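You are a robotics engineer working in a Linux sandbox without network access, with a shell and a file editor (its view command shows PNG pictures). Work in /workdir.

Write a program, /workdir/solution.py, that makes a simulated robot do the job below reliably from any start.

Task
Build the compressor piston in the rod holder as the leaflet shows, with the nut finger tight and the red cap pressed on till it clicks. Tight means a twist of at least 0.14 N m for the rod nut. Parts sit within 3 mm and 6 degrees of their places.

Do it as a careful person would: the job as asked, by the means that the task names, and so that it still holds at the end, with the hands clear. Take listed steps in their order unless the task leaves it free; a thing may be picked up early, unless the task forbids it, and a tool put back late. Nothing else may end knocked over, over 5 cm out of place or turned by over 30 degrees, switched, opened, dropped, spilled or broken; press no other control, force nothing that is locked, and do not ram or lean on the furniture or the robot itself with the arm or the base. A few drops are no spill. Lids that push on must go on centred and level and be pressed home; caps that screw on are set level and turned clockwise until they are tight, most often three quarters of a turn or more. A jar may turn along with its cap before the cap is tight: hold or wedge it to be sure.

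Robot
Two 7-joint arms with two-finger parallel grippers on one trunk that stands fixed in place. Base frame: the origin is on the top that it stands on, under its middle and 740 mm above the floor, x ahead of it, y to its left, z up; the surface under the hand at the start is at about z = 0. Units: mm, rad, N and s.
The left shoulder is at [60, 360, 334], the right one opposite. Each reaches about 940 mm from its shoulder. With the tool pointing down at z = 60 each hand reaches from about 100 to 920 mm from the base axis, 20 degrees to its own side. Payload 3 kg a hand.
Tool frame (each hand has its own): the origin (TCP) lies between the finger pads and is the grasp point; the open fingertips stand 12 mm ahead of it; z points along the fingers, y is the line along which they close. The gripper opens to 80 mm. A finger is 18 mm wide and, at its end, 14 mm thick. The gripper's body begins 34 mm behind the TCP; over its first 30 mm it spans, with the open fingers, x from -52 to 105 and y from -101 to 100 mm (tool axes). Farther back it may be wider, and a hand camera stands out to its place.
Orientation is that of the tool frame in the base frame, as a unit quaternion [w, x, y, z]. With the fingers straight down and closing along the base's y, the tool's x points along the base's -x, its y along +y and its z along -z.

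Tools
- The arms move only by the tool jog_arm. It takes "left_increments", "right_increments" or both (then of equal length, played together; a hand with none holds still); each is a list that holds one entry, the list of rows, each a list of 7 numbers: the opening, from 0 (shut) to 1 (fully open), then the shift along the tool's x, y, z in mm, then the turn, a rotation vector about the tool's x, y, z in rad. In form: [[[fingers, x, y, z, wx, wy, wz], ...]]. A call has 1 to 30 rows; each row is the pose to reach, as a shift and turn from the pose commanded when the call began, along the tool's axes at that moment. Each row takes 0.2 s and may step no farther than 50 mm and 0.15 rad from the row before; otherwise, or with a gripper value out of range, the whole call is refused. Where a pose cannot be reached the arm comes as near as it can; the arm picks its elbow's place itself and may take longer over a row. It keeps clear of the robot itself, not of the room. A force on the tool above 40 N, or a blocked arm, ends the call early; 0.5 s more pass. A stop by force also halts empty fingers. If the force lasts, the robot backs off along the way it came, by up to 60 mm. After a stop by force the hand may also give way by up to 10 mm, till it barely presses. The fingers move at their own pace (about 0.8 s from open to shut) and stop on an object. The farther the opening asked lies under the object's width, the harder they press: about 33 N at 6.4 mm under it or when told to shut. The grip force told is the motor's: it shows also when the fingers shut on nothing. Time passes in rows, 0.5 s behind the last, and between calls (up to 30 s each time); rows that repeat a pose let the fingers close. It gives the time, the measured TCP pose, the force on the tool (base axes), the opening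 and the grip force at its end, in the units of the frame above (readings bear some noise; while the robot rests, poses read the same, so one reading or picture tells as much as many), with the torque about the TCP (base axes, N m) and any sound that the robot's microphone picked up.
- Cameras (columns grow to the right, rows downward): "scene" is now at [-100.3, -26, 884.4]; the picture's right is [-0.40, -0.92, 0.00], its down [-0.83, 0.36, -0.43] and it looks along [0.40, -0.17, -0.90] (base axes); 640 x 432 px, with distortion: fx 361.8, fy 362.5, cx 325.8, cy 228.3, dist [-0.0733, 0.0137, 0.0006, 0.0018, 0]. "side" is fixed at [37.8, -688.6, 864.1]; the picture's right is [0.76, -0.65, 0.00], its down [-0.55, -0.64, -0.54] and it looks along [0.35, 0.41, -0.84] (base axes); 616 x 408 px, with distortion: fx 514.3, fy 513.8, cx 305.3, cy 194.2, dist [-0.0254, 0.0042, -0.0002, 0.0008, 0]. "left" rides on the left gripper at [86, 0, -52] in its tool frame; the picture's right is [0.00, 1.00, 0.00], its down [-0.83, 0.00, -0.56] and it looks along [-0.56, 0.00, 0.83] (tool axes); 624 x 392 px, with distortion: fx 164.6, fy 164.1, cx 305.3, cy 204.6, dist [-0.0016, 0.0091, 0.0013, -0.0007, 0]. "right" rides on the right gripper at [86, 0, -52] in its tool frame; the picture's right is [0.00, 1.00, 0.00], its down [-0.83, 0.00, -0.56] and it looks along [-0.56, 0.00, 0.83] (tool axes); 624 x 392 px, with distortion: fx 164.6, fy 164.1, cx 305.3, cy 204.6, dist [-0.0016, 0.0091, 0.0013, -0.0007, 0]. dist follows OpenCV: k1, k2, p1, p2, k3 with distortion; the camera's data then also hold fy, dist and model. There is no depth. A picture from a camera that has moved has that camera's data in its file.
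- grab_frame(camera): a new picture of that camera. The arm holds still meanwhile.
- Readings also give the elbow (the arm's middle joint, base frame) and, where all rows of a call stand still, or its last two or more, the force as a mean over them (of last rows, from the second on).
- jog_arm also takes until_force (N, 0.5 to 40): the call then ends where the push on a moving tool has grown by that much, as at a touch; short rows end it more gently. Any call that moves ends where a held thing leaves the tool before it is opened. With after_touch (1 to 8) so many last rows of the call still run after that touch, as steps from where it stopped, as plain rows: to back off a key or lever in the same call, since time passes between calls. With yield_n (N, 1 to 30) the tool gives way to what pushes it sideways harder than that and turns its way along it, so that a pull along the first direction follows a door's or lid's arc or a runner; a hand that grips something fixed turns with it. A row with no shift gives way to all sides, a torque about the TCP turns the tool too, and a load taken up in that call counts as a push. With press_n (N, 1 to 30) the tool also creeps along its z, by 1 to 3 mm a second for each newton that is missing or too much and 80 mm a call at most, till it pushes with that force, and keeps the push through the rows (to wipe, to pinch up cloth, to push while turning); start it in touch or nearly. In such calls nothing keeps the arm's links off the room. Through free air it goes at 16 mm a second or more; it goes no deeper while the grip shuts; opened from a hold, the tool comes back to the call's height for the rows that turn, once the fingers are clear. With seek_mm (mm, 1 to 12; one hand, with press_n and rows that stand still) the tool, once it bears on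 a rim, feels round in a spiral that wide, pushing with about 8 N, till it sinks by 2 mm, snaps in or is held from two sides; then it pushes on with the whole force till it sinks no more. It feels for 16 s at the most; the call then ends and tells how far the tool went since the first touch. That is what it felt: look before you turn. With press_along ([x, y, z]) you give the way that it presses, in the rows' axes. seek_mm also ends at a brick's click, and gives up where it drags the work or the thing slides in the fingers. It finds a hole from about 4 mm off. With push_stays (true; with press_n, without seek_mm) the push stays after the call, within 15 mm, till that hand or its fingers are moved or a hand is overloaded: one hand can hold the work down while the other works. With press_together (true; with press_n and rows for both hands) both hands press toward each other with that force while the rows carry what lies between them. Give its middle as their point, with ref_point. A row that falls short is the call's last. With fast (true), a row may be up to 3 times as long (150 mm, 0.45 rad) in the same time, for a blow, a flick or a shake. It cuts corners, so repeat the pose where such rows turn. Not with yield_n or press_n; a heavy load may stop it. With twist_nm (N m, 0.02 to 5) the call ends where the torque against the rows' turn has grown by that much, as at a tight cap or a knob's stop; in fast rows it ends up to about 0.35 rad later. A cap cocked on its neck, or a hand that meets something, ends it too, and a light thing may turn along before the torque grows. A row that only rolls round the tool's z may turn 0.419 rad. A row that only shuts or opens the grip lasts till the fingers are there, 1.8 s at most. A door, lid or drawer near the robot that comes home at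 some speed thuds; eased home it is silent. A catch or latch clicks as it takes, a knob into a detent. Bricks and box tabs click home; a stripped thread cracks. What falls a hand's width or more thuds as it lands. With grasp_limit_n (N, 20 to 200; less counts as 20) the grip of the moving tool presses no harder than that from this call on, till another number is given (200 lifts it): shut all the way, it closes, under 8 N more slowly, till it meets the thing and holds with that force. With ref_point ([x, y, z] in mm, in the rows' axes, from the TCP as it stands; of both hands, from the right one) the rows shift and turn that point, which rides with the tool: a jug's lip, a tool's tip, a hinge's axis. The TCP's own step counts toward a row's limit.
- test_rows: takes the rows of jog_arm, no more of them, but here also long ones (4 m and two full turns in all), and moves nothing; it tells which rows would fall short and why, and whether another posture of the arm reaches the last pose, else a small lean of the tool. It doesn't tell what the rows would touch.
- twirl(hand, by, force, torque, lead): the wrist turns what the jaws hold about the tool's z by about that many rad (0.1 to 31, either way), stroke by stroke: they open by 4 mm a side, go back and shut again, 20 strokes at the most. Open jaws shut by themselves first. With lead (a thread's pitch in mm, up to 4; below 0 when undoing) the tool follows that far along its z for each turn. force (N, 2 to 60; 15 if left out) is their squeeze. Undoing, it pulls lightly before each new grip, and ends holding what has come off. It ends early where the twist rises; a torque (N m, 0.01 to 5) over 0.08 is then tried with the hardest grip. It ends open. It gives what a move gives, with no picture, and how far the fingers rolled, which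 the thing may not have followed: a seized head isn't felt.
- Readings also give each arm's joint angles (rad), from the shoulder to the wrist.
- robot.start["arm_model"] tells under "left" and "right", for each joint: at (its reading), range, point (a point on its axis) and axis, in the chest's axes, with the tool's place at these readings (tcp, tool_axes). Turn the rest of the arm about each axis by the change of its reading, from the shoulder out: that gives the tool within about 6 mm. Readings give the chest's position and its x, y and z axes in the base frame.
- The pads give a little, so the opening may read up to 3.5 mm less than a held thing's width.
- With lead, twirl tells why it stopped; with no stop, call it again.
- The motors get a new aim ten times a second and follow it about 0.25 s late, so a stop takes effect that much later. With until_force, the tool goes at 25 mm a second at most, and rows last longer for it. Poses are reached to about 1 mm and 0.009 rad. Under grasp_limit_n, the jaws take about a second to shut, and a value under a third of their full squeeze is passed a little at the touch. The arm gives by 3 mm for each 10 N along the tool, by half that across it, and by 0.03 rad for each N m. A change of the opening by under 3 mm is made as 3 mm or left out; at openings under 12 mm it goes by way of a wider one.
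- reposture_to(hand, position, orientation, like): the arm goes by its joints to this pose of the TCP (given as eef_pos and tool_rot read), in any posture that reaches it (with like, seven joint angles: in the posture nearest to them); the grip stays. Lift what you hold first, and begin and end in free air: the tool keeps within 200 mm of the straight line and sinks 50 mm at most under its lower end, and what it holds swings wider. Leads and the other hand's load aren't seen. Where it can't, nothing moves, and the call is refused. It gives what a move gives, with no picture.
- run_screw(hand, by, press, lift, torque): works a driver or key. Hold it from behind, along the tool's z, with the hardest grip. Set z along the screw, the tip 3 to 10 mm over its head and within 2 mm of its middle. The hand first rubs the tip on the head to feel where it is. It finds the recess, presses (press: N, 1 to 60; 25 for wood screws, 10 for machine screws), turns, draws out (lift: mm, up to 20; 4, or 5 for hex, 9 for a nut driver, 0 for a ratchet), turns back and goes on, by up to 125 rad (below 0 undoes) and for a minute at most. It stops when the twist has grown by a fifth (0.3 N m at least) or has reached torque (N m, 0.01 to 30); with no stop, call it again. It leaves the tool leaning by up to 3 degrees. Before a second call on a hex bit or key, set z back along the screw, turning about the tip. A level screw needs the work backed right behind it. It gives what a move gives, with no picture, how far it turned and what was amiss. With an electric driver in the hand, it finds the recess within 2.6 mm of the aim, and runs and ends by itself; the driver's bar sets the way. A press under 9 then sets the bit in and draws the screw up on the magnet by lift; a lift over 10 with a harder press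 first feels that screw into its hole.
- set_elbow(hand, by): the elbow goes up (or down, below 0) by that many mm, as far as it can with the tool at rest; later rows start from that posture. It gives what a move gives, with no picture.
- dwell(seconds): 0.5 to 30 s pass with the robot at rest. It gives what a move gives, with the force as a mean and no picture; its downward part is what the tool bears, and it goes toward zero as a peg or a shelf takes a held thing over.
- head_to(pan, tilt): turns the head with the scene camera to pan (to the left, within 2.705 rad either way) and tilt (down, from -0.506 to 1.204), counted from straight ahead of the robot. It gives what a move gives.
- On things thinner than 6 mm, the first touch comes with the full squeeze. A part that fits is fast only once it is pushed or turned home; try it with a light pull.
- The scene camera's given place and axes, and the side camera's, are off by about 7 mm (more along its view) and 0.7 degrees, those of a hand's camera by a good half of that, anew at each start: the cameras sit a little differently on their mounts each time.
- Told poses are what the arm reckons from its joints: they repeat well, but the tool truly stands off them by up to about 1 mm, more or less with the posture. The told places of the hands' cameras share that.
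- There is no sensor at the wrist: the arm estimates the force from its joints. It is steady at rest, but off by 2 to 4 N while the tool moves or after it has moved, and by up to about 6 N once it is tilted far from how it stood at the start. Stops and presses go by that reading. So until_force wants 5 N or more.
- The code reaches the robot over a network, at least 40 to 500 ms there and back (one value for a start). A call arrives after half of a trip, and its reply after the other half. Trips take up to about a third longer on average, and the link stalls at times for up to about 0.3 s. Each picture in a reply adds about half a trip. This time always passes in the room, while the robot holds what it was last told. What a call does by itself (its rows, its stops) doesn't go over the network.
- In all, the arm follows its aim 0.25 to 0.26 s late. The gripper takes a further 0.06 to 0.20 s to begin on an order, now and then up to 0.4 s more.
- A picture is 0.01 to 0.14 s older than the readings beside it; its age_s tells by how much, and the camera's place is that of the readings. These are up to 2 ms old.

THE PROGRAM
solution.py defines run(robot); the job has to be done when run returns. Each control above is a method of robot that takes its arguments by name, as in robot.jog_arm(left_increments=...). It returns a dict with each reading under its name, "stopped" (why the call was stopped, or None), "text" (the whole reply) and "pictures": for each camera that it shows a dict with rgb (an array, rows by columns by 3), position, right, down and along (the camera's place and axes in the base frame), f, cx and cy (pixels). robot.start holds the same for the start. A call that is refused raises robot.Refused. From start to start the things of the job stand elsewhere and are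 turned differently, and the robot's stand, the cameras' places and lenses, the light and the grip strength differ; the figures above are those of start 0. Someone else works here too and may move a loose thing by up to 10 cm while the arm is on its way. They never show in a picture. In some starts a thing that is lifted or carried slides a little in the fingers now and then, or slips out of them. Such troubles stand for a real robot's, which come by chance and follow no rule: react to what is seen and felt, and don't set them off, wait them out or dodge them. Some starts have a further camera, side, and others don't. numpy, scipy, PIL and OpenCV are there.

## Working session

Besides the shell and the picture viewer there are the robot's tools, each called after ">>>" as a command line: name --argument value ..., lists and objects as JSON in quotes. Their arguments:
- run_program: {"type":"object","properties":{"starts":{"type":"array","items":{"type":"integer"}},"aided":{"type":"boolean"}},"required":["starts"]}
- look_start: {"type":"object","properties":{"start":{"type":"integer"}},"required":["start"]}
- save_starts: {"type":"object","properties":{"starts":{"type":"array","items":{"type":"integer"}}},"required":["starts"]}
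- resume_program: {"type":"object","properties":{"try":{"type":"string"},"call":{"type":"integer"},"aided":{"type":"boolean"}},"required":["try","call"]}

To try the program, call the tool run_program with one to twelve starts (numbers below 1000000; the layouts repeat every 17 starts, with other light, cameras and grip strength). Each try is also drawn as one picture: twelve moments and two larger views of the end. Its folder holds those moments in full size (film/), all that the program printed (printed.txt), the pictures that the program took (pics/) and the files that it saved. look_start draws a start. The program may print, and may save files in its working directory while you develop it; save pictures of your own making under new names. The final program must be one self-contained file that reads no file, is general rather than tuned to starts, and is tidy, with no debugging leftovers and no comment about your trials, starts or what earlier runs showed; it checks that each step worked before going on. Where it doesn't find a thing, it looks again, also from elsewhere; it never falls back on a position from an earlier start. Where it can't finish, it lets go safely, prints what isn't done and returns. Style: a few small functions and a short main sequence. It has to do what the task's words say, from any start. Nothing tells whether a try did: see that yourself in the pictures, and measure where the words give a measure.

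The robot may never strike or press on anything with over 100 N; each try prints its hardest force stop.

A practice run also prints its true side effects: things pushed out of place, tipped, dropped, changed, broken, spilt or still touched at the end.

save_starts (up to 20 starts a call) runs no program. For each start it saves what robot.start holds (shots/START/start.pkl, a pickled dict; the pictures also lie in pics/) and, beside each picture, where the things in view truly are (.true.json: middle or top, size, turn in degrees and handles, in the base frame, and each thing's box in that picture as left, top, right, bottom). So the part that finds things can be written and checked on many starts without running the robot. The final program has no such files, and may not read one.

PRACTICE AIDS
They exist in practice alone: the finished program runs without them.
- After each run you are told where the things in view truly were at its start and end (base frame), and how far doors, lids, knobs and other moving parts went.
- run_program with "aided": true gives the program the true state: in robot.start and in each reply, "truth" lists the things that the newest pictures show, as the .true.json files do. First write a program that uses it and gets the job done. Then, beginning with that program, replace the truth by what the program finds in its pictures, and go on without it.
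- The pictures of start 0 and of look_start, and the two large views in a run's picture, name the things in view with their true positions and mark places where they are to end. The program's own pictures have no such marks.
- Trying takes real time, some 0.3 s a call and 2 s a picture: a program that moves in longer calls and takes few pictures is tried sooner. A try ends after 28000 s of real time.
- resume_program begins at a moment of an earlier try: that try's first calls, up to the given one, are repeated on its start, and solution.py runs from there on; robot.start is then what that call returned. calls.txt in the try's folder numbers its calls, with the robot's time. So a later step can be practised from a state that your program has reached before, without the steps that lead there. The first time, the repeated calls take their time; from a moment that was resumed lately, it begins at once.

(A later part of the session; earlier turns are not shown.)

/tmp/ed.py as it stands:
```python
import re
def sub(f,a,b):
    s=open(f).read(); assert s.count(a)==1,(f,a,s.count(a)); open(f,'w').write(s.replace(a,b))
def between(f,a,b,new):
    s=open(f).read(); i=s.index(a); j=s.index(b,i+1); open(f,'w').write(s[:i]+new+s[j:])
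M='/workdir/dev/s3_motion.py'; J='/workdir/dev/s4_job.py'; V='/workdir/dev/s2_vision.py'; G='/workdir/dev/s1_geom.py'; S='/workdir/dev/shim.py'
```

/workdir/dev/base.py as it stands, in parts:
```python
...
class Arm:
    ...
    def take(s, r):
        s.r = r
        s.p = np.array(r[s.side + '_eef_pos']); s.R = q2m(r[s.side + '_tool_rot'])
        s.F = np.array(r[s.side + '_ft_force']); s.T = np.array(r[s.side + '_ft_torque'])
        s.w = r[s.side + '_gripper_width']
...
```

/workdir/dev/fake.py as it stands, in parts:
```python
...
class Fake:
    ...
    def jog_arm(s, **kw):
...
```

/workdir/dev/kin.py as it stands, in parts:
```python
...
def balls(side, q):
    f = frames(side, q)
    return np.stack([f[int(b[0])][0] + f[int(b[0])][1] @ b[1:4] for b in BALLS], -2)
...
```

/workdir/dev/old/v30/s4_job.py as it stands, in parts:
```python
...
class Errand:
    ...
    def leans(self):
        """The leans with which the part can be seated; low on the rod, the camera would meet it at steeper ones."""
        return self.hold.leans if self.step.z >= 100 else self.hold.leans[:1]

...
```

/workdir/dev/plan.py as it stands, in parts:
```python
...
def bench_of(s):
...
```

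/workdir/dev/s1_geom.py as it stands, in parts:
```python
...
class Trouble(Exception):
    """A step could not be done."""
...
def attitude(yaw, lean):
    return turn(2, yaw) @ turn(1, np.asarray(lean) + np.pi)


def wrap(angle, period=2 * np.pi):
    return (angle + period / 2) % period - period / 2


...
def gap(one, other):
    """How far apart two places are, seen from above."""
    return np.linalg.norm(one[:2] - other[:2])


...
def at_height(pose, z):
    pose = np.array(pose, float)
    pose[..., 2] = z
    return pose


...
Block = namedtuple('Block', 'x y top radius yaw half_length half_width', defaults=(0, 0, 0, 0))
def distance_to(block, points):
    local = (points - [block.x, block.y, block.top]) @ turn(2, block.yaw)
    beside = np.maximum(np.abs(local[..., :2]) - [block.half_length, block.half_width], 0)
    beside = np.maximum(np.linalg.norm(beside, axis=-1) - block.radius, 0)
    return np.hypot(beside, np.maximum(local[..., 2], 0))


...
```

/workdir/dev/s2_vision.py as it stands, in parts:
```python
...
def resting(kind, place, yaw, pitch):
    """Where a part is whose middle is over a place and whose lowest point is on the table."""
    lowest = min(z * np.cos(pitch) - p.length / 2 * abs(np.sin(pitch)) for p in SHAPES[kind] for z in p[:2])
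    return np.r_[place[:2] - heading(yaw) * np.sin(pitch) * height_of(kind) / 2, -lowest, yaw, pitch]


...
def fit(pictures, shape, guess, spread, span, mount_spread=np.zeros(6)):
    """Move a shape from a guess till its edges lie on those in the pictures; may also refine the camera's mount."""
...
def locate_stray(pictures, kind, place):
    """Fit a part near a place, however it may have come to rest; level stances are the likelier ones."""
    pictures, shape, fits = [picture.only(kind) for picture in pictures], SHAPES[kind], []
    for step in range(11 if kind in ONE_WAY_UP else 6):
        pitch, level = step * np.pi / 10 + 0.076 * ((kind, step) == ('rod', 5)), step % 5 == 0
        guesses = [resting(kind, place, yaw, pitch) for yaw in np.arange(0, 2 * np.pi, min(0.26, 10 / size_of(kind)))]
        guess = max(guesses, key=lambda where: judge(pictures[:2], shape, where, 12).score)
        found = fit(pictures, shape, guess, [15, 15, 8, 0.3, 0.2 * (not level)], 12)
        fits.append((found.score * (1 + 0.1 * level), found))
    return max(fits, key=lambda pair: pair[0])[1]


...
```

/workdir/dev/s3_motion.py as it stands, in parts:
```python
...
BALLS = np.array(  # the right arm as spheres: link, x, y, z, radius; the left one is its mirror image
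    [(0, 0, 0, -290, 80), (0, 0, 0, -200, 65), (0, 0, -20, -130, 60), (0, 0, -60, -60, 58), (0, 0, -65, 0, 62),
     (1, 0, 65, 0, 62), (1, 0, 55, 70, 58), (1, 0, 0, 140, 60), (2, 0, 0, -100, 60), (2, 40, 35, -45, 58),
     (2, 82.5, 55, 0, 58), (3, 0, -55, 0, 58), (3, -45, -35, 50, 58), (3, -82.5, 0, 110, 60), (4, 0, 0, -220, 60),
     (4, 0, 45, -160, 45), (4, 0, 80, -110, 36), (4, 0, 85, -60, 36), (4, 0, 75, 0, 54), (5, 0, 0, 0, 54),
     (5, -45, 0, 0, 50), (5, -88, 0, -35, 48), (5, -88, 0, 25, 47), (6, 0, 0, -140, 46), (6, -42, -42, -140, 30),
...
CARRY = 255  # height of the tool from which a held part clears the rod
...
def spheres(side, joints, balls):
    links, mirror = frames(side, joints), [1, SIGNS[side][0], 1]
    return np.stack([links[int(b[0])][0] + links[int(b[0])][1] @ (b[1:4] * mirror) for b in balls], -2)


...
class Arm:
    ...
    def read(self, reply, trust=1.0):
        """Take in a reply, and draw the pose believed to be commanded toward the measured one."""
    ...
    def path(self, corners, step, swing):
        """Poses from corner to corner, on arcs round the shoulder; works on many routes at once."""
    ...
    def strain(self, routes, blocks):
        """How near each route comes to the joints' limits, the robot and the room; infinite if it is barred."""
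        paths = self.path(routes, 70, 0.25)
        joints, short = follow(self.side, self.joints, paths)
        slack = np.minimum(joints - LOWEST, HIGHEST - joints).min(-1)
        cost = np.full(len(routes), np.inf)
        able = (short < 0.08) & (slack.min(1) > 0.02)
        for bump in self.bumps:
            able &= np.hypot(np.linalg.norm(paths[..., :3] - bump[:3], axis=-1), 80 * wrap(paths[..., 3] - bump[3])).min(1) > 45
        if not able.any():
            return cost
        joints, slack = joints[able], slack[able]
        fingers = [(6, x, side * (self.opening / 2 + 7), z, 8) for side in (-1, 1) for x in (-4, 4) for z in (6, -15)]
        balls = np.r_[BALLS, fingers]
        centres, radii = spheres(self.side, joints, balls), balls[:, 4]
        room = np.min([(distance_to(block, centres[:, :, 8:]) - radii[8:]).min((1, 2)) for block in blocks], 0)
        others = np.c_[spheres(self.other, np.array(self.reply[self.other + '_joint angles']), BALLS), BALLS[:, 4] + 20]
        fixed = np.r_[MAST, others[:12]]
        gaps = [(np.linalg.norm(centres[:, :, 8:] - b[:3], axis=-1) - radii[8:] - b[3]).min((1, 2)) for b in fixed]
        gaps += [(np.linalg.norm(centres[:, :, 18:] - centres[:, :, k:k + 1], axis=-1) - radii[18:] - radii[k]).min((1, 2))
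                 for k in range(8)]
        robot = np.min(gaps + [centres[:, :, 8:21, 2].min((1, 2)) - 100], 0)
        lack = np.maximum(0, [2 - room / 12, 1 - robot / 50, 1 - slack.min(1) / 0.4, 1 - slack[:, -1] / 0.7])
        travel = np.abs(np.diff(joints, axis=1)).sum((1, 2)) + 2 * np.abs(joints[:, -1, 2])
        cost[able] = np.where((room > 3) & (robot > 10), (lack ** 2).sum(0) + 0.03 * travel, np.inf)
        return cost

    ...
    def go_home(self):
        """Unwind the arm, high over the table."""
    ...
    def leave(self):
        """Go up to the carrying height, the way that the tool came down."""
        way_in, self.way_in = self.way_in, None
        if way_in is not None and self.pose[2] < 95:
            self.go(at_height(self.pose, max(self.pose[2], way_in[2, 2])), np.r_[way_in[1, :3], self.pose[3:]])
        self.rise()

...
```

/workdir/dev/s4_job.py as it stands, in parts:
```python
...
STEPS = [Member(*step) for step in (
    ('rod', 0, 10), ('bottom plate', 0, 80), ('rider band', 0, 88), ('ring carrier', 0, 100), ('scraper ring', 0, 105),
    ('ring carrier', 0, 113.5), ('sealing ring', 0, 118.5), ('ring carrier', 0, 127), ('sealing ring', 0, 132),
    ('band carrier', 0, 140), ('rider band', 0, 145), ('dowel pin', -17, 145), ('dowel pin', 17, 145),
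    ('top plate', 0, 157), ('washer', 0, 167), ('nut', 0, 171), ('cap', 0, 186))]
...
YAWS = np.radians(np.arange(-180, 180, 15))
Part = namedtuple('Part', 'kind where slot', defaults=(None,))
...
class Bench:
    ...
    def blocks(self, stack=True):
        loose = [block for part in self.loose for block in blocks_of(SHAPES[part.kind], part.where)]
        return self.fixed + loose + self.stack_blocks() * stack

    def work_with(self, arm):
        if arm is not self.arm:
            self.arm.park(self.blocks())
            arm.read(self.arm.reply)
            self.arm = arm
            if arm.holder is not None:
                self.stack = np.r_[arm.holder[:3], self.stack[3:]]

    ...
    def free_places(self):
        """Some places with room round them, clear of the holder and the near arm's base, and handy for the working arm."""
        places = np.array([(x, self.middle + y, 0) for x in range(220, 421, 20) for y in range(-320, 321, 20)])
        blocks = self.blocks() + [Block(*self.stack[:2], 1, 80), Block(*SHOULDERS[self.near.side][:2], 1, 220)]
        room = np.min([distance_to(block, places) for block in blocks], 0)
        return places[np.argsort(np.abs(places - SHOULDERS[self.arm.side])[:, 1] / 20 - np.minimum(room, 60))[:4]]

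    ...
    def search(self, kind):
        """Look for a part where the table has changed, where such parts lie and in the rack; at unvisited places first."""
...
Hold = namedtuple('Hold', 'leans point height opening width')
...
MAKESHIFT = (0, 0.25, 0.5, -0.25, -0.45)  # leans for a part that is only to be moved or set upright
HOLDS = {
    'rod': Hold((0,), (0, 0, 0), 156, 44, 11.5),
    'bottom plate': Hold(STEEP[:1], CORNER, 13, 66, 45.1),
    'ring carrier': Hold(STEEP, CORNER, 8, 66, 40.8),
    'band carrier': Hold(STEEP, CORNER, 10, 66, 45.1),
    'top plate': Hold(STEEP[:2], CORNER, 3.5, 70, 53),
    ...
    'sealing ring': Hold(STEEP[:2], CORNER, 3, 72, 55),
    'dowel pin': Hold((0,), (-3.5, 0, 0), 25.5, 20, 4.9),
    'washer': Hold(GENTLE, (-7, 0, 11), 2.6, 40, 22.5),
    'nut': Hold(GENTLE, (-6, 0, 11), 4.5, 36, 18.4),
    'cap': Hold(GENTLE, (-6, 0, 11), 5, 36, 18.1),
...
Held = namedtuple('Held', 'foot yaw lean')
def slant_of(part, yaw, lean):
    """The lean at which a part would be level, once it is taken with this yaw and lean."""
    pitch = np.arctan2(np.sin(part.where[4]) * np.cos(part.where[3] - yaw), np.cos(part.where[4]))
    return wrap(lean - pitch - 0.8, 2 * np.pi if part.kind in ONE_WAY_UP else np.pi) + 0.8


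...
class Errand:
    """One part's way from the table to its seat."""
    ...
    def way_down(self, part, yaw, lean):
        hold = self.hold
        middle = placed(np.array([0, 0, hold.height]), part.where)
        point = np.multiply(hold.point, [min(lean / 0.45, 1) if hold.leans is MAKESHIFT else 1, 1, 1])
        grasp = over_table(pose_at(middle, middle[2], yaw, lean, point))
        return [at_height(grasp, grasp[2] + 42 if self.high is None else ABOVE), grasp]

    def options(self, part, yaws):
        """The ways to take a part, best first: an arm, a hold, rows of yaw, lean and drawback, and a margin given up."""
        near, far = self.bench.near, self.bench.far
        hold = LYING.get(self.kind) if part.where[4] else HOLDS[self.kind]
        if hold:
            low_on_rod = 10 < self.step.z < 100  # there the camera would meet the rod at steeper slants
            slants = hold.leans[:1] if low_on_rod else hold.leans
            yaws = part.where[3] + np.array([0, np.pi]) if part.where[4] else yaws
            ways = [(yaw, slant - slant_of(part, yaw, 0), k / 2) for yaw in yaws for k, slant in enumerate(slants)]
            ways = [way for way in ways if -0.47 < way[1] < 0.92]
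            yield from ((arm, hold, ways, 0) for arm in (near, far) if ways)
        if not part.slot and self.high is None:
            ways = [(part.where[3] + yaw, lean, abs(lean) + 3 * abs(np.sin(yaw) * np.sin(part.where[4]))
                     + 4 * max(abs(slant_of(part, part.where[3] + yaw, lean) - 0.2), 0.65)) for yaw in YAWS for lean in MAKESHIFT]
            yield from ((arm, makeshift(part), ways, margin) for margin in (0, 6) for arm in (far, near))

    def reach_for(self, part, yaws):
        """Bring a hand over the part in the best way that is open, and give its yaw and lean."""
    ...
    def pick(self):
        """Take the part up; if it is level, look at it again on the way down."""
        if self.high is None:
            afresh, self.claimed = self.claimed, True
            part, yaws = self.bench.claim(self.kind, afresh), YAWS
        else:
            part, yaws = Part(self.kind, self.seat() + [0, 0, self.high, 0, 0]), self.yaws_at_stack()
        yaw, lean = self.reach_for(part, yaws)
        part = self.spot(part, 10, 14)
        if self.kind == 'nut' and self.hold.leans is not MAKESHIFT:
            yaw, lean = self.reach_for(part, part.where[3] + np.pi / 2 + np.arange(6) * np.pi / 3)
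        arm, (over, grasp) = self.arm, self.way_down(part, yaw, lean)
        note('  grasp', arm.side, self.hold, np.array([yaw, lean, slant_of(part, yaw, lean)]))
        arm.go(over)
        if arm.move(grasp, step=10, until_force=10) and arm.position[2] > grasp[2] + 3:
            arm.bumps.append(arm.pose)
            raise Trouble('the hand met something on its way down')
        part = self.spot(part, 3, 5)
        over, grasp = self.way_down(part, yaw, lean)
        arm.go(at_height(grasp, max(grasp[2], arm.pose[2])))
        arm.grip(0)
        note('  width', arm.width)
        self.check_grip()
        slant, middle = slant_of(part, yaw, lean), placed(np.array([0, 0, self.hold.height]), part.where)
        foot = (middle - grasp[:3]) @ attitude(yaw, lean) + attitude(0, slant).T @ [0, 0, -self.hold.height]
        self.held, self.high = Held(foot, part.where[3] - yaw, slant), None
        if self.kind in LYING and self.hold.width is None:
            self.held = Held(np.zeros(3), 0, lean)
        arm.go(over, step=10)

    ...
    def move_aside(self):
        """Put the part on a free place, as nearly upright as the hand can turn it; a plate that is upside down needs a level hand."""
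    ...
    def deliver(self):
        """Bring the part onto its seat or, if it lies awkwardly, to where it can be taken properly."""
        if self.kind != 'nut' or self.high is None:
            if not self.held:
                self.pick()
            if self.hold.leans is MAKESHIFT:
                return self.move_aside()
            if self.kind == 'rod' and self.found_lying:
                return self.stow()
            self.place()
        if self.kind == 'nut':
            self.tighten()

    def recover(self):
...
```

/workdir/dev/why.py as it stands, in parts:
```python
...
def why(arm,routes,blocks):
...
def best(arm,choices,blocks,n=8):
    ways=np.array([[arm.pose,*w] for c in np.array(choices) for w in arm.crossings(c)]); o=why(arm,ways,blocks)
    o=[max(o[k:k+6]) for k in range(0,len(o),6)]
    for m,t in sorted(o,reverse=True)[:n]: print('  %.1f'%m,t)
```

```bash
cd /workdir; cat > /tmp/e.py <<'EOF'
exec(open('/tmp/ed.py').read())
sub(V,"""    return max(fits, key=lambda pair: pair[0])[1]
""","""    where = max(fits, key=lambda pair: pair[0])[1].where
    on_table = resting(kind, place, *where[3:])[2]
    where[2] = on_table if where[2] < on_table + 3.5 else where[2]
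    return fit(pictures, shape, where, [3, 3, 0, 0.05, 0], 2)
""")
EOF
python /tmp/e.py
cat > dev/inject.py <<'EOF'

# ---- development only: opens the fingers on purpose, to practise finding dropped parts
import random
_CHANCE = {'rod': 0.5, 'dowel pin': 0.6, 'washer': 0.6, 'nut': 0.6, 'cap': 0.6, None: 0.2}
_pick = Errand.pick
def _dropping_pick(self):
    first = not hasattr(self, '_seen'); self._seen = True
    _pick(self)
    if not hasattr(random, '_seeded'): random.seed(int(abs(self.bench.stack[0] * 1e4))); random._seeded = True
    if first and random.random() < _CHANCE.get(self.kind, _CHANCE[None]):
        arm = self.arm; up = at_height(arm.pose, CARRY)
        out = self.bench.stack[:2] + 75 * (arm.pose[:2] - self.bench.stack[:2]) / gap(arm.pose, self.bench.stack)
        if random.random() < 0.4: corners = [up]
        else: arm.leave(); corners = [np.r_[out, CARRY, arm.pose[3:]]]
        poses = arm.path([arm.pose, *corners], 40, 0.125); poses = np.r_[poses, poses[-1:], poses[-1:]][:28]
        k = random.randrange(max(1, len(poses) - 2))
        rows = arm.rows(poses[:k + 3])
        for r in rows[arm.side + '_increments'][0][k:]: r[0] = min(1, (arm.width + 12) / 80)
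        arm.read(arm.robot.jog_arm(**rows)); arm.robot.dwell(seconds=1)
        raise Trouble('TEST DROP at %s' % arm.position.round())
Errand.pick = _dropping_pick
EOF
cat > dev/mk <<'EOF'
#!/bin/bash
cd /workdir; cat dev/s1_geom.py dev/s2_vision.py dev/s3_motion.py dev/s4_job.py dev/shim.py ${1:+dev/$1.py} > solution.py; python -c "import ast;ast.parse(open('solution.py').read())"; python -m pyflakes solution.py 2>/dev/null; wc -l solution.py
EOF
cat > /tmp/e.py <<'EOF'
exec(open('/tmp/ed.py').read())
F='/workdir/dev/plan.py'
between(F,"            yaw,lean=e.reach_for(part,YAWS); arm=b.arm","            e.aim=lambda","""            def take(part):
                part=part._replace(where=part.where+[0,0,0,np.random.rand()*(st.kind=='nut'),0])
                yaw,lean=e.reach_for(part,YAWS)
                if st.kind=='nut' and e.hold.leans is not MAKESHIFT: yaw,lean=e.reach_for(part,part.where[3]+np.pi/2+np.arange(6)*np.pi/3)
                hold=e.hold; e.held=Held(hold.point + attitude(0, lean).T @ [0, 0, -hold.height], part.where[3] - yaw, lean); e.offered=True; return lean
            lean=take(part)
            if e.hold.leans is MAKESHIFT:
                pl=b.free_places(); e.move_aside()
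                out.append('(%s%.2f %.1f)'%('F' if b.arm is b.far else '',lean,max(costs))); costs.clear()
                take(Part(e.kind,np.r_[pl[0],0,0]))
            arm=b.arm
""")
EOF
python /tmp/e.py; dev/mk inject; (dev/py dev/plan.py 0 1 2 3 4 5 6 7 8 > /tmp/p1.txt 2>&1 &  dev/py dev/plan.py 9 10 11 12 13 14 15 16 > /tmp/p2.txt 2>&1; wait); cat /tmp/p1.txt /tmp/p2.txt
```

```text
1230 solution.py
0 cal 0.9 1.1 0.7 0.4 0.2 1.4 0.2 1.8 0.2 1.6 0.5 0.6 1.9 2.0 0.9 2.1 (F0.25 1.0) 0.9 1.4 homes 4
1 cal 2.2 1.3 2.6 0.2 0.6 0.2 0.5 0.3 0.7 0.1 0.3 0.2 1.9 2.1 0.4 1.7 3.0 ? homes 4
2 cal 2.3 1.3 0.4 0.2 1.3 0.2 0.4 0.3 1.4 0.3 0.4 0.2 1.9 2.0 0.4 1.7 1.2 ? homes 3
3 cal 1.2 1.4 0.4 0.2 1.4 0.4 1.5 0.3 0.5 0.1 0.2 0.1 1.9 2.0 0.2 1.7 (F0.25 3.0) 1.2 ? homes 9
4 cal 2.2 1.3 0.5 0.2 1.7 0.2 0.6 0.8 0.9 0.1 0.2 0.1 2.0 2.1 0.4 1.7 1.1 ? homes 2
5 cal 0.9 1.1 0.8 1.1 0.2 1.0 0.4 1.2 0.2 1.6 0.5 0.5 2.1 2.1 0.8 2.0 (F0.25 3.0) 0.9 (0.00 1.7) 1.9 homes 9
6 cal 2.1 1.3 0.8 0.1 1.1 0.2 0.2 0.2 1.4 0.2 0.4 0.1 2.4 2.3 0.5 1.8 (F0.25 1.6) 1.2 ? homes 4
7 cal 2.1 1.3 0.5 0.2 2.6 0.2 1.3 0.5 1.3 0.1 0.2 0.1 X:take/reach_for 2.1 0.4 1.8 1.2 2.7 homes 6
8 cal 2.1 1.3 2.3 0.2 1.0 0.2 1.5 0.4 1.4 0.2 0.4 0.2 2.2 2.2 0.3 1.7 1.2 ? homes 2
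9 cal 2.0 1.4 (F0.00 1.8) 0.2 0.1 1.3 0.2 1.6 0.2 1.3 0.1 0.3 0.2 2.0 2.1 0.5 1.7 (F0.00 2.3) 1.2 1.2 homes 7
10 cal 1.2 1.4 0.6 0.1 0.7 0.7 1.4 1.3 0.7 0.1 0.5 0.2 2.1 2.1 0.6 1.9 2.1 ? homes 3
11 cal 1.2 1.3 1.6 0.2 0.2 0.3 0.7 0.4 0.7 0.3 0.2 0.2 1.9 2.0 0.4 1.7 1.2 0.2 homes 2
12 cal 2.1 1.3 (F-0.25 0.7) 0.2 0.1 0.5 0.2 1.4 0.2 1.3 0.1 0.5 0.2 2.3 2.4 0.4 1.7 1.1 3.0 homes 4
13 cal 2.3 1.3 0.5 0.2 1.0 0.2 1.6 0.2 1.2 1.4 0.8 0.2 2.2 2.3 0.4 1.7 1.0 ? homes 1
14 cal 0.9 1.1 0.7 1.1 0.1 2.1 0.3 0.4 0.2 2.0 0.4 0.7 1.9 2.0 0.7 1.7 (F-0.45 2.3) 0.9 ? homes 6
15 cal 1.2 1.4 1.2 0.1 0.4 0.4 2.3 0.3 1.0 0.1 0.7 0.2 2.0 2.2 0.5 1.8 0.8 ? homes 2
16 cal 2.1 1.3 0.5 0.2 1.7 0.2 0.6 0.2 ? 0.2 0.3 0.2 2.9 2.1 0.3 1.7 1.7 0.3 homes 2
```

```bash
cd /workdir; cat > /tmp/e.py <<'EOF'
exec(open('/tmp/ed.py').read())
sub(J,"""            ways = [(yaw, slant - slant_of(part, yaw, 0), k / 2) for yaw in yaws for k, slant in enumerate(slants)]
""","""            off_flats = np.abs(wrap(yaws - part.where[3] - np.pi / 2, np.pi / 3)) * (self.kind == 'nut')
            ways = [(yaw, slant - slant_of(part, yaw, 0), k / 2 + 5 * off) for yaw, off in zip(yaws, off_flats)
                    for k, slant in enumerate(slants)]
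""")
sub(J,"""        if self.kind == 'nut' and self.hold.leans is not MAKESHIFT:
            yaw, lean = self.reach_for(part, part.where[3] + np.pi / 2 + np.arange(6) * np.pi / 3)
""","""        if self.kind == 'nut':
            yaw, lean = self.reach_for(part, part.where[3] + YAWS)
""")
sub(J,"4.5, 36, 18.4)","4.5, 36, 19.7)")
sub('/workdir/dev/plan.py',"if st.kind=='nut' and e.hold.leans is not MAKESHIFT: yaw,lean=e.reach_for(part,part.where[3]+np.pi/2+np.arange(6)*np.pi/3)","if st.kind=='nut': yaw,lean=e.reach_for(part,part.where[3]+YAWS)")
EOF
python /tmp/e.py; cat dev/why.py; grep -n -B6 -A12 "blocked" runs/030_start92/log.txt | cut -c1-260 | head -50
```

```text
from plan import *
def why(arm,routes,blocks):
    self=arm
    joints, short = follow(self.side, self.joints, self.path(routes, 70, 0.25))
    sl=np.minimum(joints - LOWEST, HIGHEST - joints)
    fingers = [(6, x, side * (self.opening / 2 + 7), z, 8) for side in (-1, 1) for x in (-4, 4) for z in (6, -15)]
    balls = np.r_[BALLS, fingers]
    centres, radii = spheres(self.side, joints, balls), balls[:, 4]
    R=np.array([(distance_to(block, centres[:, :, 8:]) - radii[8:]) for block in blocks])
    others = np.c_[spheres(self.other, np.array(self.reply[self.other + '_joint angles']), BALLS), BALLS[:, 4] + 20]
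    fixed = np.r_[MAST, others[:12]]
    G=np.array([(np.linalg.norm(centres[:, :, 8:] - b[:3], axis=-1) - radii[8:] - b[3]) for b in fixed])
    S=np.array([(np.linalg.norm(centres[:, :, 18:] - centres[:, :, k:k + 1], axis=-1) - radii[18:] - radii[k]) for k in range(8)])
    out=[]
    for i in range(len(routes)):
        a=lambda M:(int(M.min()),tuple(int(x) for x in np.unravel_index(M.argmin(),M.shape)))
        out.append((min(sl[i].min()*50,R[:,i].min()-3,G[:,i].min()-10,S[:,i].min()-10,centres[i,:,8:23,2].min()-110,(0.08-short[i])*300),f"yaw {np.degrees(routes[i][-1][3]):.0f} lean {routes[i][-1][4]:.2f} short {short[i]:.2f} slack {sl[i].min():.2f} j{np.unravel_index(sl[i].argmin(),sl[i].shape)[1]+1} room {a(R[:,i])} fixed {a(G[:,i])} self {a(S[:,i])} low {centres[i,:,8:23,2].min():.0f} n {joints.shape[1]}"))
    return out
def best(arm,choices,blocks,n=8):
    ways=np.array([[arm.pose,*w] for c in np.array(choices) for w in arm.crossings(c)]); o=why(arm,ways,blocks)
    o=[max(o[k:k+6]) for k in range(0,len(o),6)]
    for m,t in sorted(o,reverse=True)[:n]: print('  %.1f'%m,t)
385-STEP dowel pin -17 145
386-334 jog_arm l build_in/deliver/pick/reach_for/approach/go t 690.6 p [462.8, 276.5, 77.4] w 19.9 F [-1.6, 1.4, 0.8] q [-0.08, 0.19, 0.25, 2.68, -0.18, 0.29, 1.38]  
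387-335 PIC build_in/deliver/pick/spot/look
388-  spot dowel pin [465.03, 280.1, 10.0, -1.89, 0.0] 0.45 0.26
389-336 jog_arm l build_in/deliver/pick/go t 692.4 p [463.5, 277.0, 77.1] w 19.9 F [-1.1, 1.7, 1.2] q [-0.08, 0.19, 0.25, 2.68, -0.18, 0.29, 1.38]  
390-337 jog_arm l build_in/deliver/pick/go t 695.2 p [466.5, 276.7, 40.2] w 19.9 F [-1.2, 1.3, 0.3] q [-0.0, 0.32, 0.15, 2.64, -0.28, 0.18, 1.46] {'until_force': 10} the left forearm leant on something, up to 39 N | hardest press of base, trunk or arm so far: 
391:TROUBLE the arm stopped: stopped in row 6 (left hand): the arm was blocked (forearm on something outside); the commanded pose is now the measured one
392-338 jog_arm l build_in/recover/let_go/grip t 696.5 p [466.6, 276.7, 40.2] w 19.9 F [-1.3, 1.3, 0.5] q [-0.0, 0.32, 0.15, 2.64, -0.28, 0.18, 1.46]  the left forearm leant on something, up to 7 N | hardest press of base, trunk or arm so far: 37 N
393-339 jog_arm l build_in/recover/let_go/leave/go t 698.7 p [463.5, 277.1, 254.5] w 19.9 F [-0.3, 0.3, -0.1] q [-0.07, -0.31, 0.28, 2.61, 0.11, 0.84, 1.18]  the left forearm leant on something, up to 7 N | hardest press of base, trunk or arm so far: 37 N
394-341 jog_arm l build_in/deliver/pick/claim/overview/view/approach/go t 702.9 p [363.3, 495.9, 351.3] w 19.9 F [0.2, 1.2, -0.1] q [-0.1, -0.48, -0.22, 2.45, -0.2, 1.51, -0.23]  hardest press of base, trunk or arm so far: 37 N
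395-342 PIC build_in/deliver/pick/claim/overview/view/look
396-344 jog_arm l build_in/deliver/pick/claim/overview/view/approach/go t 706.6 p [363.6, 286.0, 350.9] w 19.9 F [-0.6, 0.2, 1.6] q [0.11, -0.52, 0.08, 2.49, 0.1, 1.52, 0.14]  hardest press of base, trunk or arm so far: 37 N
397-345 PIC build_in/deliver/pick/claim/overview/view/look
398-347 jog_arm l build_in/deliver/pick/claim/overview/view/approach/go t 710.4 p [363.0, 76.0, 351.7] w 19.9 F [0.3, 1.1, -0.1] q [0.28, -0.26, 0.35, 2.26, 0.29, 1.44, 0.52]  hardest press of base, trunk or arm so far: 37 N
399-348 PIC build_in/deliver/pick/claim/overview/view/look
400-  loose dowel pin [474.53, 308.56, 10.0, -1.89, 0.0]
401-  loose dowel pin [465.03, 280.1, 10.0, -1.89, 0.0]
402-  loose washer [454.91, 249.74, 18.0, -1.89, 0.0]
403-  loose cap [294.0, 218.0, 0.0, 0.0, 0.0]
```

```bash
cd /workdir; cat > /tmp/q.py <<'EOF'
from why import *
for s in (7,8,16):
    b=bench_of(s); b.built=STEPS[:11]; b.loose=[p for p in b.loose if p.slot and p.kind!='rod']
    for part in b.loose[:2]:
      for hold in (HOLDS['dowel pin'], Hold((-0.25,), (-3.5, 0, 9), 17, 20, 4.9)):
        e=Errand(b,STEPS[11]); e.hold=hold; print(s,part.where,hold.leans)
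        for arm in (b.near,b.far):
            b.work_with(arm); arm.go_home(); arm.opening=20
            best(arm,[e.way_down(part,y,hold.leans[0]) for y in YAWS],b.blocks(),2)
EOF
dev/py /tmp/q.py
```

```text
7 [474.54915028 309.44717419  10.          -1.88495559   0.        ] (0,)
  3.1 yaw 90 lean 0.00 short 0.02 slack 0.18 j7 room (6, (14, 30, 46)) fixed (188, (8, 23, 2)) self (194, (5, 29, 0)) low 218 n 31
  3.1 yaw -135 lean 0.00 short 0.05 slack 0.37 j4 room (6, (14, 30, 42)) fixed (206, (8, 0, 2)) self (196, (4, 28, 1)) low 218 n 31
  3.1 yaw 240 lean 0.00 short 0.01 slack 0.25 j4 room (6, (14, 30, 42)) fixed (134, (5, 25, 2)) self (309, (4, 0, 10)) low 217 n 31
  3.1 yaw 255 lean 0.00 short 0.01 slack 0.25 j4 room (6, (14, 30, 46)) fixed (135, (5, 25, 2)) self (309, (4, 0, 10)) low 217 n 31
7 [474.54915028 309.44717419  10.          -1.88495559   0.        ] (-0.25,)
  3.1 yaw -165 lean -0.25 short 0.04 slack 0.50 j7 room (6, (14, 30, 46)) fixed (206, (8, 0, 2)) self (245, (4, 28, 1)) low 211 n 31
  3.1 yaw -150 lean -0.25 short 0.02 slack 0.53 j4 room (6, (14, 30, 42)) fixed (206, (8, 0, 2)) self (241, (4, 28, 1)) low 211 n 31
  0.0 yaw -30 lean -0.25 short 0.01 slack 0.28 j7 room (3, (15, 30, 42)) fixed (102, (4, 30, 2)) self (309, (4, 0, 10)) low 211 n 31
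  -1.5 yaw 150 lean -0.25 short 0.01 slack 0.27 j4 room (1, (15, 30, 48)) fixed (152, (4, 30, 2)) self (309, (4, 0, 10)) low 211 n 31
7 [465.27864045 280.9154787   10.          -1.88495559   0.        ] (0,)
  -1.0 yaw -150 lean 0.00 short 0.05 slack 0.36 j4 room (2, (20, 30, 10)) fixed (206, (8, 0, 2)) self (192, (4, 28, 1)) low 218 n 31
  -1.9 yaw -165 lean 0.00 short 0.02 slack 0.36 j4 room (1, (14, 30, 48)) fixed (206, (8, 0, 2)) self (192, (4, 28, 1)) low 218 n 31
  -8.3 yaw -30 lean 0.00 short 0.01 slack 0.43 j7 room (-5, (20, 30, 10)) fixed (139, (6, 25, 2)) self (309, (4, 0, 10)) low 218 n 31
  -8.6 yaw -15 lean 0.00 short 0.01 slack 0.65 j2 room (-5, (20, 30, 10)) fixed (141, (6, 25, 2)) self (309, (4, 0, 10)) low 218 n 31
7 [465.27864045 280.9154787   10.          -1.88495559   0.        ] (-0.25,)
  3.1 yaw -135 lean -0.25 short 0.02 slack 0.48 j4 room (6, (15, 30, 42)) fixed (206, (8, 0, 2)) self (226, (4, 28, 1)) low 211 n 31
  3.1 yaw -120 lean -0.25 short 0.02 slack 0.44 j4 room (6, (15, 30, 42)) fixed (206, (8, 0, 2)) self (214, (4, 27, 1)) low 211 n 31
  -1.8 yaw 195 lean -0.25 short 0.03 slack 0.02 j4 room (1, (14, 30, 44)) fixed (127, (4, 30, 2)) self (309, (4, 0, 10)) low 211 n 31
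  -2.3 yaw 180 lean -0.25 short 0.02 slack 0.23 j4 room (0, (14, 30, 44)) fixed (151, (5, 25, 2)) self (309, (4, 0, 10)) low 211 n 31
8 [468.77357684 339.27390523  10.          -1.67551608   0.        ] (0,)
  3.1 yaw 90 lean 0.00 short 0.02 slack 0.28 j7 room (6, (14, 30, 46)) fixed (188, (8, 23, 2)) self (189, (5, 29, 0)) low 218 n 31
  3.1 yaw 75 lean 0.00 short 0.01 slack 0.33 j4 room (6, (14, 30, 46)) fixed (191, (8, 22, 2)) self (192, (5, 29, 0)) low 218 n 31
  0.0 yaw 60 lean 0.00 short 0.08 slack 0.00 j4 room (3, (15, 30, 44)) fixed (97, (4, 29, 2)) self (309, (4, 0, 10)) low 218 n 31
  -0.9 yaw 75 lean 0.00 short 0.07 slack -0.02 j4 room (5, (14, 30, 42)) fixed (97, (4, 29, 2)) self (309, (4, 0, 10)) low 218 n 31
8 [468.77357684 339.27390523  10.          -1.67551608   0.        ] (-0.25,)
  3.1 yaw -150 lean -0.25 short 0.02 slack 0.51 j4 room (6, (14, 30, 42)) fixed (206, (8, 0, 2)) self (231, (4, 28, 1)) low 211 n 31
  3.1 yaw -135 lean -0.25 short 0.02 slack 0.48 j4 room (6, (14, 30, 42)) fixed (206, (8, 0, 2)) self (223, (4, 28, 1)) low 211 n 31
  2.4 yaw 120 lean -0.25 short 0.01 slack 0.42 j4 room (5, (15, 30, 48)) fixed (146, (4, 30, 2)) self (309, (4, 0, 10)) low 211 n 31
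  -0.5 yaw -15 lean -0.25 short 0.03 slack 0.14 j4 room (2, (15, 30, 42)) fixed (85, (4, 30, 2)) self (309, (4, 0, 10)) low 211 n 31
8 [465.63772294 309.43824837  10.          -1.67551608   0.        ] (0,)
  3.1 yaw 90 lean 0.00 short 0.02 slack 0.16 j7 room (6, (15, 30, 46)) fixed (183, (8, 25, 2)) self (184, (5, 29, 0)) low 218 n 31
  3.1 yaw 75 lean 0.00 short 0.04 slack 0.33 j4 room (6, (15, 30, 46)) fixed (172, (8, 25, 2)) self (185, (5, 29, 0)) low 218 n 31
  2.2 yaw 240 lean 0.00 short 0.01 slack 0.33 j4 room (5, (20, 30, 10)) fixed (139, (5, 25, 2)) self (309, (4, 0, 10)) low 217 n 31
  2.1 yaw 255 lean 0.00 short 0.01 slack 0.34 j4 room (5, (20, 30, 10)) fixed (139, (5, 25, 2)) self (309, (4, 0, 10)) low 217 n 31
8 [465.63772294 309.43824837  10.          -1.67551608   0.        ] (-0.25,)
  3.1 yaw -120 lean -0.25 short 0.02 slack 0.43 j4 room (6, (15, 30, 42)) fixed (206, (8, 0, 2)) self (210, (4, 27, 1)) low 211 n 31
  3.1 yaw -105 lean -0.25 short 0.03 slack 0.39 j4 room (6, (15, 30, 42)) fixed (206, (8, 0, 2)) self (197, (4, 27, 1)) low 211 n 31
  -4.4 yaw 135 lean -0.25 short 0.01 slack 0.54 j2 room (-1, (16, 30, 48)) fixed (164, (6, 25, 2)) self (309, (4, 0, 10)) low 211 n 31
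  -4.8 yaw 150 lean -0.25 short 0.01 slack 0.36 j4 room (-1, (16, 30, 48)) fixed (155, (4, 30, 2)) self (309, (4, 0, 10)) low 211 n 31
16 [505.17827675 290.61558297  10.          -1.72787596   0.        ] (0,)
  3.1 yaw -45 lean 0.00 short 0.01 slack 0.46 j4 room (6, (14, 30, 42)) fixed (206, (8, 0, 2)) self (244, (4, 28, 1)) low 218 n 31
  3.1 yaw -60 lean 0.00 short 0.01 slack 0.46 j4 room (6, (14, 30, 42)) fixed (206, (8, 0, 2)) self (242, (4, 28, 1)) low 218 n 31
  3.1 yaw 240 lean 0.00 short 0.02 slack 0.22 j4 room (6, (14, 30, 42)) fixed (145, (5, 25, 2)) self (309, (4, 0, 10)) low 218 n 31
  3.1 yaw 60 lean 0.00 short 0.01 slack 0.36 j4 room (6, (14, 30, 46)) fixed (146, (5, 25, 2)) self (309, (4, 0, 10)) low 218 n 31
16 [505.17827675 290.61558297  10.          -1.72787596   0.        ] (-0.25,)
  3.1 yaw -150 lean -0.25 short 0.01 slack 0.64 j4 room (6, (14, 30, 42)) fixed (206, (8, 0, 2)) self (273, (4, 17, 29)) low 211 n 31
  3.1 yaw -60 lean -0.25 short 0.03 slack 0.39 j4 room (6, (14, 30, 42)) fixed (206, (8, 0, 2)) self (208, (4, 27, 1)) low 211 n 31
  2.1 yaw 105 lean -0.25 short 0.01 slack 0.61 j2 room (5, (20, 30, 10)) fixed (176, (6, 25, 2)) self (309, (4, 0, 10)) low 211 n 31
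  1.5 yaw 120 lean -0.25 short 0.01 slack 0.56 j2 room (4, (15, 30, 48)) fixed (177, (6, 25, 2)) self (309, (4, 0, 10)) low 211 n 31
16 [500.4852428  260.98493275  10.          -1.72787596   0.        ] (0,)
  3.1 yaw -120 lean 0.00 short 0.01 slack 0.48 j4 room (6, (15, 30, 42)) fixed (206, (8, 0, 2)) self (241, (4, 28, 1)) low 218 n 31
  3.1 yaw -75 lean 0.00 short 0.01 slack 0.47 j4 room (6, (15, 30, 42)) fixed (206, (8, 0, 2)) self (244, (4, 28, 1)) low 218 n 31
  -0.4 yaw 225 lean 0.00 short 0.01 slack 0.59 j2 room (2, (20, 30, 10)) fixed (169, (6, 25, 2)) self (309, (4, 0, 10)) low 217 n 31
  -0.7 yaw 240 lean 0.00 short 0.01 slack 0.54 j7 room (2, (20, 30, 10)) fixed (169, (6, 25, 2)) self (309, (4, 0, 10)) low 217 n 31
16 [500.4852428  260.98493275  10.          -1.72787596   0.        ] (-0.25,)
  3.1 yaw -75 lean -0.25 short 0.03 slack 0.42 j4 room (6, (15, 30, 42)) fixed (206, (8, 0, 2)) self (219, (4, 27, 1)) low 211 n 31
  3.1 yaw -120 lean -0.25 short 0.02 slack 0.56 j4 room (6, (15, 30, 42)) fixed (206, (8, 0, 2)) self (257, (4, 27, 1)) low 211 n 31
  -3.8 yaw 120 lean -0.25 short 0.01 slack 0.67 j2 room (0, (5, 29, 20)) fixed (185, (6, 25, 2)) self (309, (4, 0, 10)) low 211 n 31
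  -3.9 yaw 165 lean -0.25 short 0.01 slack 0.38 j4 room (0, (16, 30, 48)) fixed (176, (5, 25, 2)) self (309, (4, 0, 10)) low 211 n 31
```

```bash
cd /workdir; cat > /tmp/q.py <<'EOF'
from lib import *
for f in sorted(glob.glob('runs/0[23]*/log.txt')):
    L=open(f).read()
    for l in L.split('\n'):
        if 'leant on' in l and 'q [' in l and re.search(r'up to (\d+) N',l) and int(re.search(r'up to (\d+) N',l).group(1))>15:
            q=np.array(eval(re.search(r' q (\[.*?\])',l).group(1))); side='left' if ' jog_arm l ' in l else 'right'
            h=np.array(eval(re.search(r'^holder (\[.*?\])',L,re.M).group(1)))
            c=spheres(side,q,BALLS); d=distance_to(Block(h[0],h[1],195,6),c)-BALLS[:,4]
            print(f.split('/')[1],l.split()[0],l.split()[3][-30:],re.search(r'the \w+ \w+ leant.*?N',l).group(0),'ball',d.argmin(),round(d.min(),1))
EOF
dev/py /tmp/q.py
```

```text
025_start58 264 pick/go the left forearm leant on something, up to 23 N ball 18 -1.5
025_start58 266 pick/go the left forearm leant on something, up to 23 N ball 18 -1.5
025_start58 267 pick/grip the left forearm leant on something, up to 26 N ball 18 1.7
025_start58 285 pick/go the left forearm leant on something, up to 33 N ball 18 -4.5
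025_start58 287 pick/go the left forearm leant on something, up to 37 N ball 18 -4.5
025_start58 288 pick/grip the left forearm leant on something, up to 46 N ball 18 -4.5
030_start92 337 build_in/deliver/pick/go the left forearm leant on something, up to 39 N ball 18 -0.4
030_start93 330 build_in/deliver/pick/go the left forearm leant on something, up to 51 N ball 18 1.4
030_start93 368 build_in/deliver/pick/go the left forearm leant on something, up to 46 N ball 18 2.1
```

```bash
cd /workdir; cat > /tmp/e.py <<'EOF'
exec(open('/tmp/ed.py').read())
sub(J,"'dowel pin': Hold((0,), (-3.5, 0, 0), 25.5, 20, 4.9),","'dowel pin': Hold((0, -0.25), (-3.5, 0, 9), 16.5, 20, 4.9),")
sub(M,"""        room = np.min([(distance_to(block, centres[:, :, 8:]) - radii[8:]).min((1, 2)) for block in blocks], 0)
""","""        padded = radii + 8 * (balls[:, 0] < 6)  # the arm's links are less well known than the hand
        room = np.min([(distance_to(block, centres[:, :, 8:]) - padded[8:]).min((1, 2)) for block in blocks], 0)
""")
EOF
python /tmp/e.py; dev/mk inject; (dev/py dev/plan.py 0 1 2 3 4 5 6 7 8 > /tmp/p1.txt 2>&1 &  dev/py dev/plan.py 9 10 11 12 13 14 15 16 > /tmp/p2.txt 2>&1; wait); cat /tmp/p1.txt /tmp/p2.txt
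```

```text
1233 solution.py
0 cal 0.9 1.1 0.7 0.4 0.2 1.4 0.2 1.8 0.2 1.6 0.5 0.6 2.0 2.0 0.5 1.8 2.6 1.5 homes 5
1 cal 2.2 1.3 2.6 0.2 0.6 0.2 0.5 0.3 0.7 0.1 0.3 0.2 1.9 2.1 0.4 1.7 2.6 ? homes 4
2 cal 2.3 1.3 0.4 0.2 1.3 0.2 0.4 0.3 1.4 0.3 0.4 0.2 1.9 2.0 0.4 1.7 1.2 ? homes 3
3 cal 1.2 1.4 0.4 0.2 1.4 0.4 1.5 0.3 0.5 0.1 0.2 0.1 1.9 2.0 0.2 1.7 3.0 ? homes 5
4 cal 2.2 1.3 0.5 0.2 1.7 0.2 0.6 0.8 0.9 0.1 0.2 0.1 2.0 2.1 0.4 1.7 1.1 ? homes 2
5 cal 0.9 1.1 0.8 1.1 0.2 1.0 0.4 1.2 0.2 1.6 0.5 0.5 2.2 2.0 0.4 1.7 X:take/reach_for (0.00 1.7) 1.9 homes 12
6 cal 2.1 1.3 0.8 0.1 1.1 0.2 0.2 0.2 1.4 0.2 0.4 0.1 2.4 2.3 0.5 1.8 1.6 ? homes 2
7 cal 2.1 1.3 0.6 0.2 2.6 0.2 1.3 0.5 1.3 0.1 0.2 0.1 2.1 2.5 0.3 1.8 1.1 2.7 homes 3
8 cal 2.1 1.3 2.3 0.2 1.0 0.2 1.5 0.4 1.4 0.2 0.4 0.2 2.2 2.2 0.3 1.7 1.2 ? homes 2
9 cal 2.0 1.4 (F0.00 1.8) 0.2 0.1 1.3 0.2 1.6 0.2 1.3 0.1 0.3 0.2 2.0 2.1 0.5 1.7 2.8 1.1 homes 6
10 cal 1.2 1.4 0.6 0.1 0.7 0.7 1.1 1.3 0.7 0.1 0.5 0.2 2.2 2.2 0.6 1.7 1.1 ? homes 2
11 cal 1.2 1.3 1.6 0.2 0.2 0.3 0.7 0.4 0.7 0.3 0.2 0.2 1.9 2.0 0.4 1.7 1.2 0.2 homes 2
12 cal 2.1 1.3 (F-0.25 0.7) 0.2 0.1 0.5 0.2 1.4 0.2 1.3 0.1 0.5 0.2 2.3 2.4 0.4 1.7 1.1 3.0 homes 4
13 cal 2.3 1.3 0.5 0.2 1.0 0.2 1.6 0.2 1.2 1.4 0.8 0.2 2.2 2.3 0.4 1.7 1.0 ? homes 1
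14 cal 0.9 1.1 0.7 1.1 0.1 2.1 0.3 0.4 0.2 2.0 0.4 0.7 1.9 2.0 0.7 1.7 F1.9 ? homes 6
15 cal 1.2 1.4 1.2 0.1 0.4 0.4 2.3 0.3 1.0 0.1 0.7 0.2 2.0 2.2 0.5 1.8 0.9 ? homes 2
16 cal 2.1 1.3 0.5 0.2 1.7 0.2 0.6 0.2 ? 0.2 0.3 0.2 2.0 2.1 0.2 1.7 1.3 0.3 homes 3
```

```bash
cd /workdir; cat > /tmp/e.py <<'EOF'
exec(open('/tmp/ed.py').read())
F='/workdir/dev/why.py'
sub(F,"- radii[8:]) for block in blocks])","- radii[8:] - 8*(balls[8:,0]<6)) for block in blocks])")
sub(F,"centres[i,:,8:23,2].min()-110","centres[i,:,8:21,2].min()-110")
EOF
python /tmp/e.py; cat > /tmp/q.py <<'EOF'
from why import *
for s in (5,):
    b=bench_of(s); b.built=STEPS[:15]; b.loose=[p for p in b.loose if p.kind in('nut','cap')]
    part=[p for p in b.loose if p.kind=='nut'][0]; b.loose=[p for p in b.loose if p is not part]; print(part,b.loose,b.rack,b.fixed[5])
    e=Errand(b,STEPS[15])
    for arm,e.hold,ways,margin in e.options(part,YAWS):
        print(arm.side,e.hold,margin); b.work_with(arm); arm.go_home(); arm.opening=e.hold.opening
        best(arm,[e.way_down(part,y,l) for y,l,_ in ways],b.blocks(),3)
EOF
dev/py /tmp/q.py
```

```text
Part(kind='nut', where=array([ 388., -272.,    0.,    0.,    0.]), slot=None) [] [518.          31.           0.          -1.71042267   0.        ] Block(x=np.float64(618.0), y=np.float64(-380.0), top=135.0, radius=0, yaw=-1.5707963267948966, half_length=215, half_width=105)
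right Hold(leans=(0.45, 0.65, 0.85), point=(-6, 0, 11), height=4.5, opening=36, width=19.7) 0
  -0.3 yaw -135 lean 0.45 short 0.08 slack -0.00 j4 room (7, (1, 31, 44)) fixed (165, (8, 24, 2)) self (87, (5, 26, 1)) low 181 n 32
  -0.4 yaw -120 lean 0.85 short 0.06 slack -0.01 j4 room (3, (3, 31, 39)) fixed (174, (8, 23, 2)) self (101, (5, 27, 1)) low 136 n 32
  -0.9 yaw -120 lean 0.65 short 0.08 slack 0.01 j4 room (2, (3, 31, 39)) fixed (166, (7, 25, 2)) self (102, (5, 27, 1)) low 162 n 32
left Hold(leans=(0.45, 0.65, 0.85), point=(-6, 0, 11), height=4.5, opening=36, width=19.7) 0
  4.7 yaw -135 lean 0.45 short 0.01 slack 0.63 j2 room (7, (1, 31, 48)) fixed (29, (17, 27, 10)) self (309, (4, 0, 10)) low 181 n 32
  -0.8 yaw -120 lean 0.65 short 0.02 slack 0.13 j4 room (2, (3, 31, 21)) fixed (11, (17, 27, 10)) self (309, (4, 0, 10)) low 162 n 32
  -1.0 yaw -120 lean 0.45 short 0.01 slack 0.55 j4 room (1, (3, 31, 21)) fixed (35, (17, 28, 10)) self (309, (4, 0, 10)) low 181 n 32
left Hold(leans=(0, 0.25, 0.5, -0.25, -0.45), point=(-6, 0, 11), height=4.5, opening=36, width=19.7) 0
  5.2 yaw -135 lean 0.50 short 0.01 slack 0.61 j2 room (8, (1, 31, 48)) fixed (21, (17, 27, 10)) self (309, (4, 0, 10)) low 177 n 32
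  -1.0 yaw -120 lean 0.50 short 0.01 slack 0.48 j4 room (1, (3, 31, 21)) fixed (29, (17, 28, 10)) self (309, (4, 0, 10)) low 177 n 32
  -3.5 yaw -30 lean 0.25 short 0.05 slack 0.32 j4 room (0, (17, 31, 11)) fixed (114, (17, 29, 10)) self (309, (4, 0, 10)) low 192 n 32
right Hold(leans=(0, 0.25, 0.5, -0.25, -0.45), point=(-6, 0, 11), height=4.5, opening=36, width=19.7) 0
  2.4 yaw -30 lean 0.00 short 0.05 slack 0.12 j4 room (5, (23, 31, 38)) fixed (179, (8, 27, 2)) self (124, (5, 30, 0)) low 198 n 32
  -0.7 yaw -135 lean 0.50 short 0.07 slack -0.01 j4 room (8, (1, 31, 44)) fixed (168, (8, 23, 2)) self (86, (5, 26, 1)) low 177 n 32
  -1.0 yaw 60 lean -0.45 short 0.03 slack 0.26 j4 room (2, (3, 31, 21)) fixed (206, (8, 0, 2)) self (132, (3, 30, 3)) low 181 n 32
left Hold(leans=(0, 0.25, 0.5, -0.25, -0.45), point=(-6, 0, 11), height=4.5, opening=36, width=19.7) 6
  5.2 yaw -135 lean 0.50 short 0.01 slack 0.61 j2 room (8, (1, 31, 48)) fixed (21, (17, 27, 10)) self (309, (4, 0, 10)) low 177 n 32
  -1.0 yaw -120 lean 0.50 short 0.01 slack 0.48 j4 room (1, (3, 31, 21)) fixed (29, (17, 28, 10)) self (309, (4, 0, 10)) low 177 n 32
  -3.5 yaw -30 lean 0.25 short 0.05 slack 0.32 j4 room (0, (17, 31, 11)) fixed (114, (17, 29, 10)) self (309, (4, 0, 10)) low 192 n 32
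right Hold(leans=(0, 0.25, 0.5, -0.25, -0.45), point=(-6, 0, 11), height=4.5, opening=36, width=19.7) 6
  2.4 yaw -30 lean 0.00 short 0.05 slack 0.12 j4 room (5, (23, 31, 38)) fixed (179, (8, 27, 2)) self (124, (5, 30, 0)) low 198 n 32
  -0.7 yaw -135 lean 0.50 short 0.07 slack -0.01 j4 room (8, (1, 31, 44)) fixed (168, (8, 23, 2)) self (86, (5, 26, 1)) low 177 n 32
  -1.0 yaw 60 lean -0.45 short 0.03 slack 0.26 j4 room (2, (3, 31, 21)) fixed (206, (8, 0, 2)) self (132, (3, 30, 3)) low 181 n 32
```

```bash
cd /workdir; cat > /tmp/e.py <<'EOF'
exec(open('/tmp/ed.py').read())
sub(J,"""        if self.kind == 'nut':
            yaw, lean = self.reach_for(part, part.where[3] + YAWS)
""","""        if self.kind == 'nut' and abs(wrap(yaw - part.where[3] - np.pi / 2, np.pi / 3)) > 0.15:
            yaw, lean = self.reach_for(part, yaws)
""")
between(J,"            ways = [(part.where[3] + yaw, lean, abs(lean)","            yield from ((arm, makeshift","""            ways = [(yaw, lean, abs(lean) + 3 * abs(np.sin(yaw - part.where[3]) * np.sin(part.where[4]))
                     + 4 * max(abs(slant_of(part, yaw, lean) - 0.2), 0.65))
                    for yaw in part.where[3] + np.arange(48) * np.pi / 24 for lean in MAKESHIFT]
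""")
sub('/workdir/dev/plan.py',"yaw,lean=e.reach_for(part,part.where[3]+YAWS)","yaw,lean=e.reach_for(part,YAWS)")
EOF
python /tmp/e.py; dev/mk inject; time dev/py dev/plan.py 5 5 5
```

```text
1234 solution.py
5 cal 0.9 1.1 0.8 1.1 0.2 1.0 0.4 1.2 0.2 1.6 0.5 0.5 2.2 2.0 0.4 1.7 (0.00 2.7) 1.9 (0.00 1.7) 1.9 homes 12
5 cal 0.9 1.1 0.8 1.1 0.2 1.0 0.4 1.2 0.2 1.6 0.5 0.5 2.2 2.0 0.4 1.7 (0.00 2.9) 3.0 (0.00 1.7) 1.9 homes 12
5 cal 0.9 1.1 0.8 1.1 0.2 1.0 0.4 1.2 0.2 1.6 0.5 0.5 2.2 2.0 0.4 1.7 (0.00 2.7) 1.9 (0.00 1.7) 1.9 homes 12
real	2m21.582s
user	2m19.866s
sys	0m1.844s
```

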